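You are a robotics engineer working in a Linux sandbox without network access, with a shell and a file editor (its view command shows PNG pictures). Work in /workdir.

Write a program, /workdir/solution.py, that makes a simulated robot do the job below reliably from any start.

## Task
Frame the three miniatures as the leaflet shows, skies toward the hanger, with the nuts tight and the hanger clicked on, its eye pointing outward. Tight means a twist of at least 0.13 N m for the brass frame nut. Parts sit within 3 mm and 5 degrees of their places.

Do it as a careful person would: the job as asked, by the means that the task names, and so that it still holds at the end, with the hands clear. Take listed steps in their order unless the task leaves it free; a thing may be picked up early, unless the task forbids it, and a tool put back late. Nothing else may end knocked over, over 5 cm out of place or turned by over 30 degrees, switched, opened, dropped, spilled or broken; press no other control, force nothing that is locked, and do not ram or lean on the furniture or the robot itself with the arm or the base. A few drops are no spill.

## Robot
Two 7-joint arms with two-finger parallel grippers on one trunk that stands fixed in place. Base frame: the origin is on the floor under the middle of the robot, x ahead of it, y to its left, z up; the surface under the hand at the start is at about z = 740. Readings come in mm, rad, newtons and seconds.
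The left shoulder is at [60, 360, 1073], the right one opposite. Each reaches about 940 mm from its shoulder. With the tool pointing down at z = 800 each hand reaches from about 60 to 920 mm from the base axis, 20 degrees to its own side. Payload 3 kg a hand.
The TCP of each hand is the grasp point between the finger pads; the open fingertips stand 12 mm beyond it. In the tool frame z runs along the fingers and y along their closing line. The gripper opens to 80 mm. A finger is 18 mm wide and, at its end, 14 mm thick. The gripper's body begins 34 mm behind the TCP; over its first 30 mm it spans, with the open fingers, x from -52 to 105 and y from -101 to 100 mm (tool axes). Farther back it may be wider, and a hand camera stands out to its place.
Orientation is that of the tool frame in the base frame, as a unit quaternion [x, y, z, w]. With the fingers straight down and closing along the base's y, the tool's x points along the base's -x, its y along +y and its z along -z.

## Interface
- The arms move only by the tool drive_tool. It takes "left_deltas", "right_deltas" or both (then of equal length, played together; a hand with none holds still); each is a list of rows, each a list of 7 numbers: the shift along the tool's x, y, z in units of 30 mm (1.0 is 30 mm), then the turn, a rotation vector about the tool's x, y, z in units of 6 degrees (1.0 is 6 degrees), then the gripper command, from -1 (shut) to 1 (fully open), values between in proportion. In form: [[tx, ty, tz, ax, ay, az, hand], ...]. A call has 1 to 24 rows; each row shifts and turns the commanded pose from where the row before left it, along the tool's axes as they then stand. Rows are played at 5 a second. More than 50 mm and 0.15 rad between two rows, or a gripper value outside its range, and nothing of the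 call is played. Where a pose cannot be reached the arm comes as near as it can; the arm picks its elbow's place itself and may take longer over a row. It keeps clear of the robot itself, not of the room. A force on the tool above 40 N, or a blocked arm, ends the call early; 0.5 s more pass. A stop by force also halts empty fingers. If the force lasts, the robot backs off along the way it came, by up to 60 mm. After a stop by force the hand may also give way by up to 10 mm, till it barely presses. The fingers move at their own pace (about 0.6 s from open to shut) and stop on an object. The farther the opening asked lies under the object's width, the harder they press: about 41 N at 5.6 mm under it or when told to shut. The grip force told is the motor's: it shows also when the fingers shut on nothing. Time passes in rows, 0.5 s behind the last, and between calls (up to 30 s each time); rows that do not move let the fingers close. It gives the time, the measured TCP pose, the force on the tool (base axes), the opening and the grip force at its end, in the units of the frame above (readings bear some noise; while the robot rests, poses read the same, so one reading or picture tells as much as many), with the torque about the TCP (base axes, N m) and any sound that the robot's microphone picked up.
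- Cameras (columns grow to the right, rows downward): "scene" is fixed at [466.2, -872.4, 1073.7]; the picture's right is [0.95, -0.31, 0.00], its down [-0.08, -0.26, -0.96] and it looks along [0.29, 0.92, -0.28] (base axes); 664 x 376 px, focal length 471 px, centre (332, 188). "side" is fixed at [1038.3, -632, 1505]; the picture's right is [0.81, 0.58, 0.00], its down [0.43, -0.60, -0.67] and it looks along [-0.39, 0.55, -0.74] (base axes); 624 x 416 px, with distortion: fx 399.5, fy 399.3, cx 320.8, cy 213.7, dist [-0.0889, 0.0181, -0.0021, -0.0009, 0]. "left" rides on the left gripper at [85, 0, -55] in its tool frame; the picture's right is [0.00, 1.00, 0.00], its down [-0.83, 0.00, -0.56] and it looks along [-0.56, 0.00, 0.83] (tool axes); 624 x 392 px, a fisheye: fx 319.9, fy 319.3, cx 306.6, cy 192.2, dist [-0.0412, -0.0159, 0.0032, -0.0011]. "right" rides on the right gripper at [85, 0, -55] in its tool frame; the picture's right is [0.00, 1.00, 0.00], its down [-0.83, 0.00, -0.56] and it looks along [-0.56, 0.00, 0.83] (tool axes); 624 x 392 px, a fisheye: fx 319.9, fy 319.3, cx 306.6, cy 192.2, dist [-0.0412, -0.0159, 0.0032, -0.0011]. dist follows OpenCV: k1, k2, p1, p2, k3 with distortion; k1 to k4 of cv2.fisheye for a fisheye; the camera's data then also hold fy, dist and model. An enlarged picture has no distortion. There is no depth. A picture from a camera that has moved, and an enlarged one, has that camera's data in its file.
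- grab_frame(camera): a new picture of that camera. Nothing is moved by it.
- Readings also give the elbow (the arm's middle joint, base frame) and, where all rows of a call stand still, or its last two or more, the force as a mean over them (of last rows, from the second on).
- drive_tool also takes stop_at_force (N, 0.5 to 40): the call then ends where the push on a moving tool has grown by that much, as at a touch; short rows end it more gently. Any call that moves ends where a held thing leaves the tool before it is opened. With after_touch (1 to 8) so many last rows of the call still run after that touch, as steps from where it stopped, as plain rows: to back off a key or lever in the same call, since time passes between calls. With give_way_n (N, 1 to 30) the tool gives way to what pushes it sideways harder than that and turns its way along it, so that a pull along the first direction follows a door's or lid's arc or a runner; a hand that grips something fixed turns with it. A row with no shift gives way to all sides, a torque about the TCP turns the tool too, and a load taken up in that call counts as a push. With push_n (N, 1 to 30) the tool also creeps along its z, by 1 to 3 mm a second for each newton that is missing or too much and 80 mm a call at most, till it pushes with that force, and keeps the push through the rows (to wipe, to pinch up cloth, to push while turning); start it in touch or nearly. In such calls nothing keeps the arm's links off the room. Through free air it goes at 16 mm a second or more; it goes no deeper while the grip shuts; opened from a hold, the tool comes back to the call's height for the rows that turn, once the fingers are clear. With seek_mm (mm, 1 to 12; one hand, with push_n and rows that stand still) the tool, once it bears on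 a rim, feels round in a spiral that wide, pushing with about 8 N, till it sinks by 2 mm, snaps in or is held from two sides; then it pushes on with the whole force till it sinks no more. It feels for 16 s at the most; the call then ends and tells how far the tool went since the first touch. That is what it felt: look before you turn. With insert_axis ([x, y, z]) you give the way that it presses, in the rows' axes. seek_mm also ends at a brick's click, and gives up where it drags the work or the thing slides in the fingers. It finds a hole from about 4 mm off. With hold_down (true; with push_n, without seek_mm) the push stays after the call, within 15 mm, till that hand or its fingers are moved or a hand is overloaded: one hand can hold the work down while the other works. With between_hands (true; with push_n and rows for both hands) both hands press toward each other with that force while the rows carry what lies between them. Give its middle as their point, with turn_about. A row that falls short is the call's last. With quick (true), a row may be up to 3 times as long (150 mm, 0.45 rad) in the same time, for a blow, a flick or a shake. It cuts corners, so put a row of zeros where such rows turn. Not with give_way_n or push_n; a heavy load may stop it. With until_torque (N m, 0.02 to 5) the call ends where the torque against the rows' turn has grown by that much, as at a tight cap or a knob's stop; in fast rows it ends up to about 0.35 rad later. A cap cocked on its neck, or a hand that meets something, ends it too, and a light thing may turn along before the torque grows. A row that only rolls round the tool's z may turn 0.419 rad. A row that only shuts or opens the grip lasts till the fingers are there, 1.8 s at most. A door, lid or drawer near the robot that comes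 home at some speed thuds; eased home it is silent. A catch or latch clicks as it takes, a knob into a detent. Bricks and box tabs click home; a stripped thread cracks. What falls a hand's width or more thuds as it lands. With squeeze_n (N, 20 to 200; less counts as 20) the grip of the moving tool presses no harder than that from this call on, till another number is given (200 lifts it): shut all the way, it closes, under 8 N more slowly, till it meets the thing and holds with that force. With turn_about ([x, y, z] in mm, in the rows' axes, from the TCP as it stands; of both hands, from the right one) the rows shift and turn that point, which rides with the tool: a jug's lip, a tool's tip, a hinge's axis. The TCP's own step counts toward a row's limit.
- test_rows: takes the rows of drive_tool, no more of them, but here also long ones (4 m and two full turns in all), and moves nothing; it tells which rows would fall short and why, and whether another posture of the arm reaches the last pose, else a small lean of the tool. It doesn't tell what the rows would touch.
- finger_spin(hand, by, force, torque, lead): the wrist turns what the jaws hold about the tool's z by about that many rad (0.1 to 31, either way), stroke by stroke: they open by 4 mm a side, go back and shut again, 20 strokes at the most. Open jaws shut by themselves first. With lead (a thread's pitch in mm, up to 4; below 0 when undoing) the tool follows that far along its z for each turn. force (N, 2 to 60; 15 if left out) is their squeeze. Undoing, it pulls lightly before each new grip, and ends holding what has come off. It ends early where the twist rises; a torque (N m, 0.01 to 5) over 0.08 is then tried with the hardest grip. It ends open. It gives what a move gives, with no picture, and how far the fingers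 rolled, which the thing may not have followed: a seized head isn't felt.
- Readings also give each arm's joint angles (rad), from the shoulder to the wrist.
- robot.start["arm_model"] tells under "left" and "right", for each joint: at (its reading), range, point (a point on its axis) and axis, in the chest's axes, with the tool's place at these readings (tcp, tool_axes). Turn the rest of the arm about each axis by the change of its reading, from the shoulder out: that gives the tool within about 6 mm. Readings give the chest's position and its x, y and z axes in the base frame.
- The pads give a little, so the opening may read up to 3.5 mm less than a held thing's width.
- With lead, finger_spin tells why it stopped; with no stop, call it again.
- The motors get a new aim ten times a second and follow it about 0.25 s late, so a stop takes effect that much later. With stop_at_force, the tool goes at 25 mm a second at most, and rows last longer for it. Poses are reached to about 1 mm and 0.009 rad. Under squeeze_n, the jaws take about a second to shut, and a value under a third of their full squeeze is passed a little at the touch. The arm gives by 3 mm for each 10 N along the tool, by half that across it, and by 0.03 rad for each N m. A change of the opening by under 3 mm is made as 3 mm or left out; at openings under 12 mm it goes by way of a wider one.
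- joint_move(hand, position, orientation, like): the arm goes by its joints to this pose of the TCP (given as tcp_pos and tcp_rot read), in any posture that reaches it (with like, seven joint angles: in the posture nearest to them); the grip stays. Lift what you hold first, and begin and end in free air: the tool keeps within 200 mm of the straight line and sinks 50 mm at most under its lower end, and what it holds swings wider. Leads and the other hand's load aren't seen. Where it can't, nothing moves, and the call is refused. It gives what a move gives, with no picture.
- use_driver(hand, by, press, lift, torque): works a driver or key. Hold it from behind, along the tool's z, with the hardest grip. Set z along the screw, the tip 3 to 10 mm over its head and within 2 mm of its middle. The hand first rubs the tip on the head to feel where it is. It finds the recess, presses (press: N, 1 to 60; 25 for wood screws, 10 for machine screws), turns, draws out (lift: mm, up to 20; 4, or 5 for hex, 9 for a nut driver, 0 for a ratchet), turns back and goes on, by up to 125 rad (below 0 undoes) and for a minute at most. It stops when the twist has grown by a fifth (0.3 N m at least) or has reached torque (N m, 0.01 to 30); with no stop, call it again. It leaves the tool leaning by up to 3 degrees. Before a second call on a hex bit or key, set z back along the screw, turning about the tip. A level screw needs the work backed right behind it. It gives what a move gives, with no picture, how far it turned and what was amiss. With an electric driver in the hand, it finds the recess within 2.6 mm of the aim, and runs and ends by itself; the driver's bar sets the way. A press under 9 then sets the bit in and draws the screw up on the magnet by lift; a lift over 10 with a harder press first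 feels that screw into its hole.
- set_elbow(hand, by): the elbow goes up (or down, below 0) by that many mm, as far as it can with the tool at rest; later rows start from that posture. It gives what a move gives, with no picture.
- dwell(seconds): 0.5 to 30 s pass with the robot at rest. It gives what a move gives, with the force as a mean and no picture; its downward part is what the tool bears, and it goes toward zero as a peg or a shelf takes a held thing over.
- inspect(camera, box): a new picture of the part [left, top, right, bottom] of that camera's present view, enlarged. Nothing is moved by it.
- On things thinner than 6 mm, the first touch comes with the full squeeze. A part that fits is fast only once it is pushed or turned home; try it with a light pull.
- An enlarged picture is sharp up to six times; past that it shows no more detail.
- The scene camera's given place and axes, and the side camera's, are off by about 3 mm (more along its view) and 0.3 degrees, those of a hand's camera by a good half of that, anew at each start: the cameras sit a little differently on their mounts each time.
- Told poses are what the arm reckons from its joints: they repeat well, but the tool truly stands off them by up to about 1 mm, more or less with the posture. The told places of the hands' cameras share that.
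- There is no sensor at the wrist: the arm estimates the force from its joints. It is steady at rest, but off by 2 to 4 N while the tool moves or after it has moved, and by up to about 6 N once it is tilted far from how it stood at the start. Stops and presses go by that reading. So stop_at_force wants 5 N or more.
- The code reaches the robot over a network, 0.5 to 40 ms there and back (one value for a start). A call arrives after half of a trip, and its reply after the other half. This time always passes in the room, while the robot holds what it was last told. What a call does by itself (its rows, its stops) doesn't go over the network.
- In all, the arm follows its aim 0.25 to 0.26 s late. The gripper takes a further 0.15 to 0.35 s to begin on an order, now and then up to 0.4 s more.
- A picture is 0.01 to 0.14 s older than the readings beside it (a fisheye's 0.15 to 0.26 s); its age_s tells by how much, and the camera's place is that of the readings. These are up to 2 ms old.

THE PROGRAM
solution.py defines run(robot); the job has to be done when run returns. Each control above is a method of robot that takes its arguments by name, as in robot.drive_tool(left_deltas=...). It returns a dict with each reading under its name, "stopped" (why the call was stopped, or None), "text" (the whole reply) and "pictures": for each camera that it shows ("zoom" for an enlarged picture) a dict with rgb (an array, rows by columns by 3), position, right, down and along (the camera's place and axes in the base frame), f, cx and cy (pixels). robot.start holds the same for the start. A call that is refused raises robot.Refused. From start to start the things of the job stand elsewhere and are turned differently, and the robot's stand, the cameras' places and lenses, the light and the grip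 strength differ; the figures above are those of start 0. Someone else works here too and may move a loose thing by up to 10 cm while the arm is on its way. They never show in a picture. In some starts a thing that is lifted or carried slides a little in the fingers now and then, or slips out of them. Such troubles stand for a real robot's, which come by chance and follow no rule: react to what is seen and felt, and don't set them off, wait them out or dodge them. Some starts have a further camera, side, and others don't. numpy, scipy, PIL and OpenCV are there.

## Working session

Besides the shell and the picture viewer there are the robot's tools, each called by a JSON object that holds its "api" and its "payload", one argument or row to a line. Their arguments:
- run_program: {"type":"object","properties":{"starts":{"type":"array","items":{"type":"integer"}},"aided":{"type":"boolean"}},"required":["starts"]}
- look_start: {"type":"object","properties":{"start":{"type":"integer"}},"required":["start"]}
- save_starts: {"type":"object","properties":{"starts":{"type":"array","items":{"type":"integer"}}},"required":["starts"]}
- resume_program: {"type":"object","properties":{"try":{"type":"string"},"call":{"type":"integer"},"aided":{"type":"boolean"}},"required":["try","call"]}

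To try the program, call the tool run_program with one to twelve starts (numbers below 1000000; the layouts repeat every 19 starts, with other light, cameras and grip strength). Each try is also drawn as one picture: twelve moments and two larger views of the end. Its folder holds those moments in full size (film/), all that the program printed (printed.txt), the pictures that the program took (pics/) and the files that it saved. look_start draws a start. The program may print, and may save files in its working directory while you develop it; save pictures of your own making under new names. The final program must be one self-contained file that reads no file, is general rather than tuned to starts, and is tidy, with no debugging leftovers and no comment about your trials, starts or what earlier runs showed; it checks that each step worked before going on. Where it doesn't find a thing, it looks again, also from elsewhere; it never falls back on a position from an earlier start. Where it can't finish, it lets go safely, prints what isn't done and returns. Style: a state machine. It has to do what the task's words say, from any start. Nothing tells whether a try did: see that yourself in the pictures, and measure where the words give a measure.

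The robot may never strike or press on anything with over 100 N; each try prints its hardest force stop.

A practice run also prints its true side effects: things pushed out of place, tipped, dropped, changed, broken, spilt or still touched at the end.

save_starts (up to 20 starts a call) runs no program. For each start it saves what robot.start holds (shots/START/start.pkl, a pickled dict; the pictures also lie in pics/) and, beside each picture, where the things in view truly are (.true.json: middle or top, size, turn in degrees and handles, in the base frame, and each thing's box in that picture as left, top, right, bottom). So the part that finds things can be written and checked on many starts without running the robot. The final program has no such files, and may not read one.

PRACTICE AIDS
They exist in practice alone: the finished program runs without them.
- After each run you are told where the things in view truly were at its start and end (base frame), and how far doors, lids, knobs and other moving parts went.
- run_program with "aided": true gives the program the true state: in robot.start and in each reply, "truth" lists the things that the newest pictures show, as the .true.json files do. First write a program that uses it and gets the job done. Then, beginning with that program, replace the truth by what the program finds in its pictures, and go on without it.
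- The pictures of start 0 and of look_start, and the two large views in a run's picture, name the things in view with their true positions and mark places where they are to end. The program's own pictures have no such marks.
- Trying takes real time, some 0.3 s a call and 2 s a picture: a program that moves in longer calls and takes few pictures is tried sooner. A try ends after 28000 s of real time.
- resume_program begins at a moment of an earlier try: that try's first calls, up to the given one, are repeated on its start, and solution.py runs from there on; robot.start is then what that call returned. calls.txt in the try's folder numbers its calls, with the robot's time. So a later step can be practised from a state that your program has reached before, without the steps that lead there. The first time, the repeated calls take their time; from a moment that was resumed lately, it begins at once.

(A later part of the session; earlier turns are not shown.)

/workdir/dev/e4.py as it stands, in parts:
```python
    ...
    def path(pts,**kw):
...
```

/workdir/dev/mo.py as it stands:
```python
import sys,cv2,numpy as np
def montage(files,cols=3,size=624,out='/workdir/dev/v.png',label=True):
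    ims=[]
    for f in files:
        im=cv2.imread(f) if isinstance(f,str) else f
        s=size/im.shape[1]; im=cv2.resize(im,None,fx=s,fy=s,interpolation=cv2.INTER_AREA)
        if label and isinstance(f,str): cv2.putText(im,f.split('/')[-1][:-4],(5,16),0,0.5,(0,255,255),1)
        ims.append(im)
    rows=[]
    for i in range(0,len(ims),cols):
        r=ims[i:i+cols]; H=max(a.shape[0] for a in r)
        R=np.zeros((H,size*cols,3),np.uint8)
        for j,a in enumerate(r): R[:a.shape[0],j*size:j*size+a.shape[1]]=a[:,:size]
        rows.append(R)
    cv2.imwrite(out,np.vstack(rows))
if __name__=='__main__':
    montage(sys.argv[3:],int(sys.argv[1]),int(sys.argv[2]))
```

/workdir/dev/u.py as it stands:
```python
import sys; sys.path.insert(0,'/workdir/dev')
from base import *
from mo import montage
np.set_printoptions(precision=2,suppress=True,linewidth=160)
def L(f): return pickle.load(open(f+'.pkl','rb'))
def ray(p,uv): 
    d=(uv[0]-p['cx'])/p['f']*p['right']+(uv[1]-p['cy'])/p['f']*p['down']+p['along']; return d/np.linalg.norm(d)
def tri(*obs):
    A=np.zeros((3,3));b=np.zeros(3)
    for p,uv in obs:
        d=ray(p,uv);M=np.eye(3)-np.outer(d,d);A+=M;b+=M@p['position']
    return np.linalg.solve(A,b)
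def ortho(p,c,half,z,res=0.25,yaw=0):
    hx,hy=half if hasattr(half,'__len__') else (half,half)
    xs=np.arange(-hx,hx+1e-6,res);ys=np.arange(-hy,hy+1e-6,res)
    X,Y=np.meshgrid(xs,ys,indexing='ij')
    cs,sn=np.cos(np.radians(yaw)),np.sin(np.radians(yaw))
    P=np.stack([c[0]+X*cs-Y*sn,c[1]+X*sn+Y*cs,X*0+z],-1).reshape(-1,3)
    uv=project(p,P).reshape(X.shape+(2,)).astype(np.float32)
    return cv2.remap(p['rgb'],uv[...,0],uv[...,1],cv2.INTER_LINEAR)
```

{"api": "run_program", "payload": {
  "starts": [0,1,2,4,7,8,11,12,15,17],
  "aided": true
}}

```text
start 0: the program ran to its end; ended at 62 s after 48 calls; force stops 0; side effects: none; picture: runs/006_start0/film.png
truly, at the start (base frame, mm): frame back middle [790.0, 0.0, 763.0], turned -90.0 degrees; pink dawn miniature middle [717.0, 325.0, 754.0], turned -89.0 degrees; cream spacer middle [602.0, 388.0, 754.0], turned -93.0 degrees; clear pane middle [827.0, 398.0, 753.0], turned -90.0 degrees; blue noon miniature middle [720.0, 241.0, 754.0], turned -87.0 degrees; cream spacer middle [603.0, 310.0, 754.0], turned -90.0 degrees; clear pane middle [829.0, 312.0, 753.0], turned -89.0 degrees; orange dusk miniature middle [715.0, 398.0, 754.0], turned -90.0 degrees; cream spacer middle [603.0, 228.0, 754.0], turned -92.0 degrees; clear pane middle [829.0, 220.0, 753.0], turned -83.0 degrees; short frame bar middle [792.0, -253.0, 748.0], turned -85.0 degrees; short frame bar middle [901.0, -304.0, 748.0], turned 5.0 degrees; short frame bar middle [725.0, -318.0, 748.0], turned -92.0 degrees; short frame bar middle [592.0, -352.0, 748.0], turned 179.0 degrees; long frame rail middle [562.0, 10.0, 745.0], turned -91.0 degrees; long frame rail middle [643.0, 20.0, 745.0], turned -95.0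 degrees
truly, at the end (base frame, mm): frame back middle [790.0, 0.0, 763.0], turned -90.0 degrees; pink dawn miniature middle [717.0, 325.0, 754.0], turned -89.0 degrees; cream spacer middle [602.0, 388.0, 754.0], turned -93.0 degrees; clear pane middle [827.0, 398.0, 753.0], turned -90.0 degrees; blue noon miniature middle [720.0, 241.0, 754.0], turned -87.0 degrees; cream spacer middle [603.0, 310.0, 754.0], turned -90.0 degrees; clear pane middle [829.0, 312.0, 753.0], turned -89.0 degrees; orange dusk miniature middle [715.0, 398.0, 754.0], turned -90.0 degrees; cream spacer middle [603.0, 228.0, 754.0], turned -92.0 degrees; clear pane middle [829.0, 220.0, 753.0], turned -83.0 degrees; short frame bar middle [792.0, -253.0, 748.0], turned -85.0 degrees; short frame bar middle [901.0, -304.0, 748.0], turned 5.0 degrees; short frame bar middle [725.0, -318.0, 748.0], turned -92.0 degrees; short frame bar middle [592.0, -352.0, 748.0], turned 179.0 degrees; long frame rail middle [562.0, 10.0, 745.0], turned -91.0 degrees; long frame rail middle [643.0, 20.0, 745.0], turned -95.0 degrees

start 1: the program ran to its end; ended at 61 s after 48 calls; force stops 0; side effects: none; picture: runs/006_start1/film.png
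truly, at the start (base frame, mm): frame back middle [617.0, 174.0, 763.0], turned 107.0 degrees; pink dawn miniature middle [515.0, 460.0, 754.0], turned -90.0 degrees; cream spacer middle [400.0, 560.0, 754.0], turned -91.0 degrees; clear pane middle [628.0, 540.0, 753.0], turned -92.0 degrees; blue noon miniature middle [516.0, 384.0, 754.0], turned -95.0 degrees; cream spacer middle [403.0, 460.0, 754.0], turned -90.0 degrees; clear pane middle [627.0, 460.0, 753.0], turned -90.0 degrees; orange dusk miniature middle [515.0, 549.0, 754.0], turned -93.0 degrees; cream spacer middle [406.0, 370.0, 754.0], turned -90.0 degrees; clear pane middle [628.0, 374.0, 753.0], turned -94.0 degrees; short frame bar middle [534.0, -52.0, 748.0], turned -97.0 degrees; short frame bar middle [576.0, -131.0, 748.0], turned 108.0 degrees; short frame bar middle [595.0, -211.0, 748.0], turned 83.0 degrees; short frame bar middle [407.0, -328.0, 748.0], turned -98.0 degrees; long frame rail middle [367.0, 65.0, 745.0], turned -79.0 degrees; long frame rail middle [451.0, 140.0, 745.0], turned -90.0 degrees
truly, at the end (base frame, mm): frame back middle [617.0, 174.0, 763.0], turned 107.0 degrees; pink dawn miniature middle [515.0, 460.0, 754.0], turned -90.0 degrees; cream spacer middle [400.0, 560.0, 754.0], turned -91.0 degrees; clear pane middle [628.0, 540.0, 753.0], turned -92.0 degrees; blue noon miniature middle [516.0, 384.0, 754.0], turned -95.0 degrees; cream spacer middle [403.0, 460.0, 754.0], turned -90.0 degrees; clear pane middle [627.0, 460.0, 753.0], turned -90.0 degrees; orange dusk miniature middle [515.0, 549.0, 754.0], turned -93.0 degrees; cream spacer middle [406.0, 370.0, 754.0], turned -90.0 degrees; clear pane middle [628.0, 374.0, 753.0], turned -94.0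 degrees; short frame bar middle [534.0, -52.0, 748.0], turned -97.0 degrees; short frame bar middle [576.0, -131.0, 748.0], turned 108.0 degrees; short frame bar middle [595.0, -211.0, 748.0], turned 83.0 degrees; short frame bar middle [407.0, -328.0, 748.0], turned -98.0 degrees; long frame rail middle [367.0, 65.0, 745.0], turned -79.0 degrees; long frame rail middle [451.0, 140.0, 745.0], turned -90.0 degrees

start 2: the program ran to its end; ended at 61 s after 48 calls; force stops 0; side effects: none; picture: runs/006_start2/film.png
truly, at the start (base frame, mm): frame back middle [835.0, 120.0, 763.0], turned 99.0 degrees; pink dawn miniature middle [715.0, 460.0, 754.0], turned -90.0 degrees; cream spacer middle [602.0, 534.0, 754.0], turned -91.0 degrees; clear pane middle [824.0, 560.0, 753.0], turned -87.0 degrees; blue noon miniature middle [715.0, 372.0, 754.0], turned -90.0 degrees; cream spacer middle [603.0, 460.0, 754.0], turned -90.0 degrees; clear pane middle [825.0, 480.0, 753.0], turned -86.0 degrees; orange dusk miniature middle [715.0, 548.0, 754.0], turned -90.0 degrees; cream spacer middle [601.0, 374.0, 754.0], turned -90.0 degrees; clear pane middle [826.0, 361.0, 753.0], turned -94.0 degrees; short frame bar middle [775.0, -61.0, 748.0], turned -90.0 degrees; short frame bar middle [797.0, -130.0, 748.0], turned -87.0 degrees; short frame bar middle [686.0, -336.0, 748.0], turned 77.0 degrees; short frame bar middle [848.0, -206.0, 748.0], turned -67.0 degrees; long frame rail middle [562.0, 15.0, 745.0], turned 91.0 degrees; long frame rail middle [636.0, 144.0, 745.0], turned -92.0 degrees
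truly, at the end (base frame, mm): frame back middle [835.0, 120.0, 763.0], turned 99.0 degrees; pink dawn miniature middle [715.0, 460.0, 754.0], turned -90.0 degrees; cream spacer middle [602.0, 534.0, 754.0], turned -91.0 degrees; clear pane middle [824.0, 560.0, 753.0], turned -87.0 degrees; blue noon miniature middle [715.0, 372.0, 754.0], turned -90.0 degrees; cream spacer middle [603.0, 460.0, 754.0], turned -90.0 degrees; clear pane middle [825.0, 480.0, 753.0], turned -86.0 degrees; orange dusk miniature middle [715.0, 548.0, 754.0], turned -90.0 degrees; cream spacer middle [601.0, 374.0, 754.0], turned -90.0 degrees; clear pane middle [826.0, 361.0, 753.0], turned -94.0 degrees; short frame bar middle [775.0, -61.0, 748.0], turned -90.0 degrees; short frame bar middle [797.0, -130.0, 748.0], turned -87.0 degrees; short frame bar middle [686.0, -336.0, 748.0], turned 77.0 degrees; short frame bar middle [848.0, -206.0, 748.0], turned -67.0 degrees; long frame rail middle [562.0, 15.0, 745.0], turned 91.0 degrees; long frame rail middle [636.0, 144.0, 745.0], turned -92.0 degrees

start 4: the program ran to its end; ended at 62 s after 48 calls; force stops 0; side effects: none; picture: runs/006_start4/film.png
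truly, at the start (base frame, mm): frame back middle [590.0, 200.0, 763.0], turned -90.0 degrees; pink dawn miniature middle [514.0, 519.0, 754.0], turned -87.0 degrees; cream spacer middle [403.0, 598.0, 754.0], turned -90.0 degrees; clear pane middle [627.0, 598.0, 753.0], turned -90.0 degrees; blue noon miniature middle [515.0, 422.0, 754.0], turned -90.0 degrees; cream spacer middle [398.0, 514.0, 754.0], turned -89.0 degrees; clear pane middle [629.0, 502.0, 753.0], turned -87.0 degrees; orange dusk miniature middle [511.0, 604.0, 754.0], turned -85.0 degrees; cream spacer middle [407.0, 410.0, 754.0], turned -89.0 degrees; clear pane middle [627.0, 413.0, 753.0], turned -89.0 degrees; short frame bar middle [585.0, -7.0, 748.0], turned -117.0 degrees; short frame bar middle [600.0, -78.0, 748.0], turned -91.0 degrees; short frame bar middle [768.0, -94.0, 748.0], turned 112.0 degrees; short frame bar middle [687.0, -166.0, 748.0], turned -91.0 degrees; long frame rail middle [346.0, 224.0, 745.0], turned -90.0 degrees; long frame rail middle [430.0, 215.0, 745.0], turned -90.0 degrees
truly, at the end (base frame, mm): frame back middle [590.0, 200.0, 763.0], turned -90.0 degrees; pink dawn miniature middle [514.0, 519.0, 754.0], turned -87.0 degrees; cream spacer middle [403.0, 598.0, 754.0], turned -90.0 degrees; clear pane middle [627.0, 598.0, 753.0], turned -90.0 degrees; blue noon miniature middle [515.0, 422.0, 754.0], turned -90.0 degrees; cream spacer middle [398.0, 514.0, 754.0], turned -89.0 degrees; clear pane middle [629.0, 502.0, 753.0], turned -87.0 degrees; orange dusk miniature middle [511.0, 604.0, 754.0], turned -85.0 degrees; cream spacer middle [407.0, 410.0, 754.0], turned -89.0 degrees; clear pane middle [627.0, 413.0, 753.0], turned -89.0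 degrees; short frame bar middle [585.0, -7.0, 748.0], turned -117.0 degrees; short frame bar middle [600.0, -78.0, 748.0], turned -91.0 degrees; short frame bar middle [768.0, -94.0, 748.0], turned 112.0 degrees; short frame bar middle [687.0, -166.0, 748.0], turned -91.0 degrees; long frame rail middle [346.0, 224.0, 745.0], turned -90.0 degrees; long frame rail middle [430.0, 215.0, 745.0], turned -90.0 degrees

start 7: the program ran to its end; ended at 62 s after 48 calls; force stops 0; side effects: none; picture: runs/006_start7/film.png
truly, at the start (base frame, mm): frame back middle [790.0, 50.0, 763.0], turned -90.0 degrees; pink dawn miniature middle [715.0, 360.0, 754.0], turned -90.0 degrees; cream spacer middle [606.0, 433.0, 754.0], turned -92.0 degrees; clear pane middle [824.0, 435.0, 753.0], turned -92.0 degrees; blue noon miniature middle [715.0, 272.0, 754.0], turned -90.0 degrees; cream spacer middle [601.0, 347.0, 754.0], turned -93.0 degrees; clear pane middle [829.0, 355.0, 753.0], turned -86.0 degrees; orange dusk miniature middle [715.0, 448.0, 754.0], turned -90.0 degrees; cream spacer middle [604.0, 257.0, 754.0], turned -91.0 degrees; clear pane middle [827.0, 272.0, 753.0], turned -90.0 degrees; short frame bar middle [813.0, -171.0, 748.0], turned -85.0 degrees; short frame bar middle [627.0, -417.0, 748.0], turned 87.0 degrees; short frame bar middle [912.0, -248.0, 748.0], turned -97.0 degrees; short frame bar middle [889.0, -402.0, 748.0], turned -85.0 degrees; long frame rail middle [586.0, 32.0, 745.0], turned -93.0 degrees; long frame rail middle [647.0, 59.0, 745.0], turned -89.0 degrees
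truly, at the end (base frame, mm): frame back middle [790.0, 50.0, 763.0], turned -90.0 degrees; pink dawn miniature middle [715.0, 360.0, 754.0], turned -90.0 degrees; cream spacer middle [606.0, 433.0, 754.0], turned -92.0 degrees; clear pane middle [824.0, 435.0, 753.0], turned -92.0 degrees; blue noon miniature middle [715.0, 272.0, 754.0], turned -90.0 degrees; cream spacer middle [601.0, 347.0, 754.0], turned -93.0 degrees; clear pane middle [829.0, 355.0, 753.0], turned -86.0 degrees; orange dusk miniature middle [715.0, 448.0, 754.0], turned -90.0 degrees; cream spacer middle [604.0, 257.0, 754.0], turned -91.0 degrees; clear pane middle [827.0, 272.0, 753.0], turned -90.0 degrees; short frame bar middle [813.0, -171.0, 748.0], turned -85.0 degrees; short frame bar middle [627.0, -417.0, 748.0], turned 87.0 degrees; short frame bar middle [912.0, -248.0, 748.0], turned -97.0 degrees; short frame bar middle [889.0, -402.0, 748.0], turned -85.0 degrees; long frame rail middle [586.0, 32.0, 745.0], turned -93.0 degrees; long frame rail middle [647.0, 59.0, 745.0], turned -89.0 degrees

start 8: the program ran to its end; ended at 59 s after 48 calls; force stops 0; side effects: none; picture: runs/006_start8/film.png
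truly, at the start (base frame, mm): frame back middle [672.0, 203.0, 763.0], turned -89.0 degrees; pink dawn miniature middle [616.0, 500.0, 754.0], turned -88.0 degrees; cream spacer middle [506.0, 584.0, 754.0], turned -87.0 degrees; clear pane middle [727.0, 598.0, 753.0], turned -90.0 degrees; blue noon miniature middle [617.0, 408.0, 754.0], turned -91.0 degrees; cream spacer middle [503.0, 510.0, 754.0], turned -90.0 degrees; clear pane middle [725.0, 514.0, 753.0], turned -90.0 degrees; orange dusk miniature middle [615.0, 598.0, 754.0], turned -90.0 degrees; cream spacer middle [503.0, 422.0, 754.0], turned -90.0 degrees; clear pane middle [727.0, 437.0, 753.0], turned -89.0 degrees; short frame bar middle [727.0, -29.0, 748.0], turned -82.0 degrees; short frame bar middle [740.0, 31.0, 750.0], turned 96.0 degrees; short frame bar middle [482.0, -25.0, 748.0], turned -45.0 degrees; short frame bar middle [687.0, -142.0, 748.0], turned -87.0 degrees; long frame rail middle [448.0, 218.0, 745.0], turned -87.0 degrees; long frame rail middle [522.0, 187.0, 745.0], turned -93.0 degrees
truly, at the end (base frame, mm): frame back middle [672.0, 203.0, 763.0], turned -89.0 degrees; pink dawn miniature middle [616.0, 500.0, 754.0], turned -88.0 degrees; cream spacer middle [506.0, 584.0, 754.0], turned -87.0 degrees; clear pane middle [727.0, 598.0, 753.0], turned -90.0 degrees; blue noon miniature middle [617.0, 408.0, 754.0], turned -91.0 degrees; cream spacer middle [503.0, 510.0, 754.0], turned -90.0 degrees; clear pane middle [725.0, 514.0, 753.0], turned -90.0 degrees; orange dusk miniature middle [615.0, 598.0, 754.0], turned -90.0 degrees; cream spacer middle [503.0, 422.0, 754.0], turned -90.0 degrees; clear pane middle [727.0, 437.0, 753.0], turned -89.0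 degrees; short frame bar middle [727.0, -29.0, 748.0], turned -82.0 degrees; short frame bar middle [740.0, 31.0, 750.0], turned 96.0 degrees; short frame bar middle [482.0, -25.0, 748.0], turned -45.0 degrees; short frame bar middle [687.0, -142.0, 748.0], turned -87.0 degrees; long frame rail middle [448.0, 218.0, 745.0], turned -87.0 degrees; long frame rail middle [522.0, 187.0, 745.0], turned -93.0 degrees

start 11: the program ran to its end; ended at 62 s after 48 calls; force stops 0; side effects: none; picture: runs/006_start11/film.png
truly, at the start (base frame, mm): frame back middle [740.0, 100.0, 763.0], turned -90.0 degrees; pink dawn miniature middle [667.0, 414.0, 754.0], turned -92.0 degrees; cream spacer middle [557.0, 506.0, 754.0], turned -92.0 degrees; clear pane middle [777.0, 498.0, 753.0], turned -90.0 degrees; blue noon miniature middle [663.0, 340.0, 754.0], turned -87.0 degrees; cream spacer middle [553.0, 421.0, 754.0], turned -89.0 degrees; clear pane middle [779.0, 416.0, 753.0], turned -87.0 degrees; orange dusk miniature middle [665.0, 498.0, 754.0], turned -90.0 degrees; cream spacer middle [553.0, 322.0, 754.0], turned -90.0 degrees; clear pane middle [777.0, 322.0, 753.0], turned -90.0 degrees; short frame bar middle [896.0, 105.0, 748.0], turned -179.0 degrees; short frame bar middle [833.0, -126.0, 748.0], turned -25.0 degrees; short frame bar middle [838.0, -278.0, 748.0], turned 113.0 degrees; short frame bar middle [622.0, -315.0, 748.0], turned -70.0 degrees; long frame rail middle [523.0, 94.0, 745.0], turned 87.0 degrees; long frame rail middle [583.0, 100.0, 745.0], turned -92.0 degrees
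truly, at the end (base frame, mm): frame back middle [740.0, 100.0, 763.0], turned -90.0 degrees; pink dawn miniature middle [667.0, 414.0, 754.0], turned -92.0 degrees; cream spacer middle [557.0, 506.0, 754.0], turned -92.0 degrees; clear pane middle [777.0, 498.0, 753.0], turned -90.0 degrees; blue noon miniature middle [663.0, 340.0, 754.0], turned -87.0 degrees; cream spacer middle [553.0, 421.0, 754.0], turned -89.0 degrees; clear pane middle [779.0, 416.0, 753.0], turned -87.0 degrees; orange dusk miniature middle [665.0, 498.0, 754.0], turned -90.0 degrees; cream spacer middle [553.0, 322.0, 754.0], turned -90.0 degrees; clear pane middle [777.0, 322.0, 753.0], turned -90.0 degrees; short frame bar middle [896.0, 105.0, 748.0], turned -179.0 degrees; short frame bar middle [833.0, -126.0, 748.0], turned -25.0 degrees; short frame bar middle [838.0, -278.0, 748.0], turned 113.0 degrees; short frame bar middle [622.0, -315.0, 748.0], turned -70.0 degrees; long frame rail middle [523.0, 94.0, 745.0], turned 87.0 degrees; long frame rail middle [583.0, 100.0, 745.0], turned -92.0 degrees

start 12: the program ran to its end; ended at 60 s after 48 calls; force stops 0; side effects: none; picture: runs/006_start12/film.png
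truly, at the start (base frame, mm): frame back middle [740.0, 150.0, 763.0], turned -90.0 degrees; pink dawn miniature middle [662.0, 462.0, 754.0], turned -87.0 degrees; cream spacer middle [553.0, 548.0, 754.0], turned -90.0 degrees; clear pane middle [775.0, 557.0, 753.0], turned -86.0 degrees; blue noon miniature middle [662.0, 381.0, 754.0], turned -90.0 degrees; cream spacer middle [555.0, 467.0, 754.0], turned -89.0 degrees; clear pane middle [777.0, 460.0, 753.0], turned -90.0 degrees; orange dusk miniature middle [665.0, 548.0, 754.0], turned -90.0 degrees; cream spacer middle [558.0, 366.0, 754.0], turned -91.0 degrees; clear pane middle [778.0, 371.0, 753.0], turned -93.0 degrees; short frame bar middle [729.0, -99.0, 748.0], turned -116.0 degrees; short frame bar middle [870.0, 161.0, 748.0], turned 0.0 degrees; short frame bar middle [664.0, -181.0, 748.0], turned -92.0 degrees; short frame bar middle [692.0, -300.0, 748.0], turned 10.0 degrees; long frame rail middle [530.0, 152.0, 745.0], turned -90.0 degrees; long frame rail middle [590.0, 145.0, 745.0], turned -90.0 degrees
truly, at the end (base frame, mm): frame back middle [740.0, 150.0, 763.0], turned -90.0 degrees; pink dawn miniature middle [662.0, 462.0, 754.0], turned -87.0 degrees; cream spacer middle [553.0, 548.0, 754.0], turned -90.0 degrees; clear pane middle [775.0, 557.0, 753.0], turned -86.0 degrees; blue noon miniature middle [662.0, 381.0, 754.0], turned -90.0 degrees; cream spacer middle [555.0, 467.0, 754.0], turned -89.0 degrees; clear pane middle [777.0, 460.0, 753.0], turned -90.0 degrees; orange dusk miniature middle [665.0, 548.0, 754.0], turned -90.0 degrees; cream spacer middle [558.0, 366.0, 754.0], turned -91.0 degrees; clear pane middle [778.0, 371.0, 753.0], turned -93.0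 degrees; short frame bar middle [729.0, -99.0, 748.0], turned -116.0 degrees; short frame bar middle [870.0, 161.0, 748.0], turned 0.0 degrees; short frame bar middle [664.0, -181.0, 748.0], turned -92.0 degrees; short frame bar middle [692.0, -300.0, 748.0], turned 10.0 degrees; long frame rail middle [530.0, 152.0, 745.0], turned -90.0 degrees; long frame rail middle [590.0, 145.0, 745.0], turned -90.0 degrees

start 15: the program ran to its end; ended at 60 s after 48 calls; force stops 0; side effects: none; picture: runs/006_start15/film.png
truly, at the start (base frame, mm): frame back middle [690.0, 0.0, 763.0], turned -90.0 degrees; pink dawn miniature middle [615.0, 310.0, 754.0], turned -90.0 degrees; cream spacer middle [503.0, 398.0, 754.0], turned -90.0 degrees; clear pane middle [727.0, 398.0, 753.0], turned -90.0 degrees; blue noon miniature middle [615.0, 222.0, 754.0], turned -90.0 degrees; cream spacer middle [504.0, 301.0, 754.0], turned -89.0 degrees; clear pane middle [727.0, 305.0, 753.0], turned -87.0 degrees; orange dusk miniature middle [617.0, 391.0, 754.0], turned -91.0 degrees; cream spacer middle [503.0, 222.0, 754.0], turned -90.0 degrees; clear pane middle [727.0, 222.0, 753.0], turned -90.0 degrees; short frame bar middle [836.0, -261.0, 748.0], turned -86.0 degrees; short frame bar middle [515.0, -442.0, 748.0], turned -77.0 degrees; short frame bar middle [685.0, -309.0, 748.0], turned -90.0 degrees; short frame bar middle [790.0, -374.0, 748.0], turned -96.0 degrees; long frame rail middle [467.0, -1.0, 745.0], turned -84.0 degrees; long frame rail middle [560.0, 41.0, 745.0], turned 93.0 degrees
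truly, at the end (base frame, mm): frame back middle [690.0, 0.0, 763.0], turned -90.0 degrees; pink dawn miniature middle [615.0, 310.0, 754.0], turned -90.0 degrees; cream spacer middle [503.0, 398.0, 754.0], turned -90.0 degrees; clear pane middle [727.0, 398.0, 753.0], turned -90.0 degrees; blue noon miniature middle [615.0, 222.0, 754.0], turned -90.0 degrees; cream spacer middle [504.0, 301.0, 754.0], turned -89.0 degrees; clear pane middle [727.0, 305.0, 753.0], turned -87.0 degrees; orange dusk miniature middle [617.0, 391.0, 754.0], turned -91.0 degrees; cream spacer middle [503.0, 222.0, 754.0], turned -90.0 degrees; clear pane middle [727.0, 222.0, 753.0], turned -90.0 degrees; short frame bar middle [836.0, -261.0, 748.0], turned -86.0 degrees; short frame bar middle [515.0, -442.0, 748.0], turned -77.0 degrees; short frame bar middle [685.0, -309.0, 748.0], turned -90.0 degrees; short frame bar middle [790.0, -374.0, 748.0], turned -96.0 degrees; long frame rail middle [467.0, -1.0, 745.0], turned -84.0 degrees; long frame rail middle [560.0, 41.0, 745.0], turned 93.0 degrees

start 17: the program ran to its end; ended at 61 s after 48 calls; force stops 0; side effects: none; picture: runs/006_start17/film.png
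truly, at the start (base frame, mm): frame back middle [751.0, 25.0, 763.0], turned -91.0 degrees; pink dawn miniature middle [614.0, 303.0, 754.0], turned -85.0 degrees; cream spacer middle [502.0, 393.0, 754.0], turned -90.0 degrees; clear pane middle [725.0, 399.0, 753.0], turned -89.0 degrees; blue noon miniature middle [618.0, 216.0, 754.0], turned -92.0 degrees; cream spacer middle [501.0, 308.0, 754.0], turned -87.0 degrees; clear pane middle [730.0, 300.0, 753.0], turned -93.0 degrees; orange dusk miniature middle [615.0, 398.0, 754.0], turned -90.0 degrees; cream spacer middle [503.0, 222.0, 754.0], turned -90.0 degrees; clear pane middle [726.0, 221.0, 753.0], turned -94.0 degrees; short frame bar middle [709.0, -345.0, 748.0], turned -151.0 degrees; short frame bar middle [573.0, -500.0, 748.0], turned 126.0 degrees; short frame bar middle [550.0, -289.0, 748.0], turned -114.0 degrees; short frame bar middle [795.0, -502.0, 748.0], turned -112.0 degrees; long frame rail middle [454.0, 0.0, 745.0], turned -91.0 degrees; long frame rail middle [514.0, 14.0, 745.0], turned -90.0 degrees
truly, at the end (base frame, mm): frame back middle [751.0, 25.0, 763.0], turned -91.0 degrees; pink dawn miniature middle [614.0, 303.0, 754.0], turned -85.0 degrees; cream spacer middle [502.0, 393.0, 754.0], turned -90.0 degrees; clear pane middle [725.0, 399.0, 753.0], turned -89.0 degrees; blue noon miniature middle [618.0, 216.0, 754.0], turned -92.0 degrees; cream spacer middle [501.0, 308.0, 754.0], turned -87.0 degrees; clear pane middle [730.0, 300.0, 753.0], turned -93.0 degrees; orange dusk miniature middle [615.0, 398.0, 754.0], turned -90.0 degrees; cream spacer middle [503.0, 222.0, 754.0], turned -90.0 degrees; clear pane middle [726.0, 221.0, 753.0], turned -94.0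 degrees; short frame bar middle [709.0, -345.0, 748.0], turned -151.0 degrees; short frame bar middle [573.0, -500.0, 748.0], turned 126.0 degrees; short frame bar middle [550.0, -289.0, 748.0], turned -114.0 degrees; short frame bar middle [795.0, -502.0, 748.0], turned -112.0 degrees; long frame rail middle [454.0, 0.0, 745.0], turned -91.0 degrees; long frame rail middle [514.0, 14.0, 745.0], turned -90.0 degrees
```

```bash
ls /workdir/runs; df -h /workdir | tail -1
```

```text
002_start0
003_start0
004_start0
005_start19
006_start0
006_start1
006_start11
006_start12
006_start15
006_start17
006_start2
006_start4
006_start7
006_start8
/dev/vda        252G  2.0G   80G   3% /
```

```bash
cd /workdir && python3 - <<'E'
import sys; sys.path.insert(0,'/workdir/dev')
from u import *
ims=[]
for s,n in [(1,'sv_right3'),(1,'sv_left3'),(2,'sv_right2'),(7,'sv_right1'),(8,'sv_right2'),(11,'sv_left2'),(15,'sv_right0'),(15,'sv_left3'),(17,'sv_right3')]:
    im=L(f'runs/006_start{s}/{n}')['rgb'][...,::-1].copy(); cv2.putText(im,f'{s} {n}',(5,16),0,0.5,(0,255,255),1); ims.append(im)
montage(ims,3,624)
E
```

```text
(no output)
```

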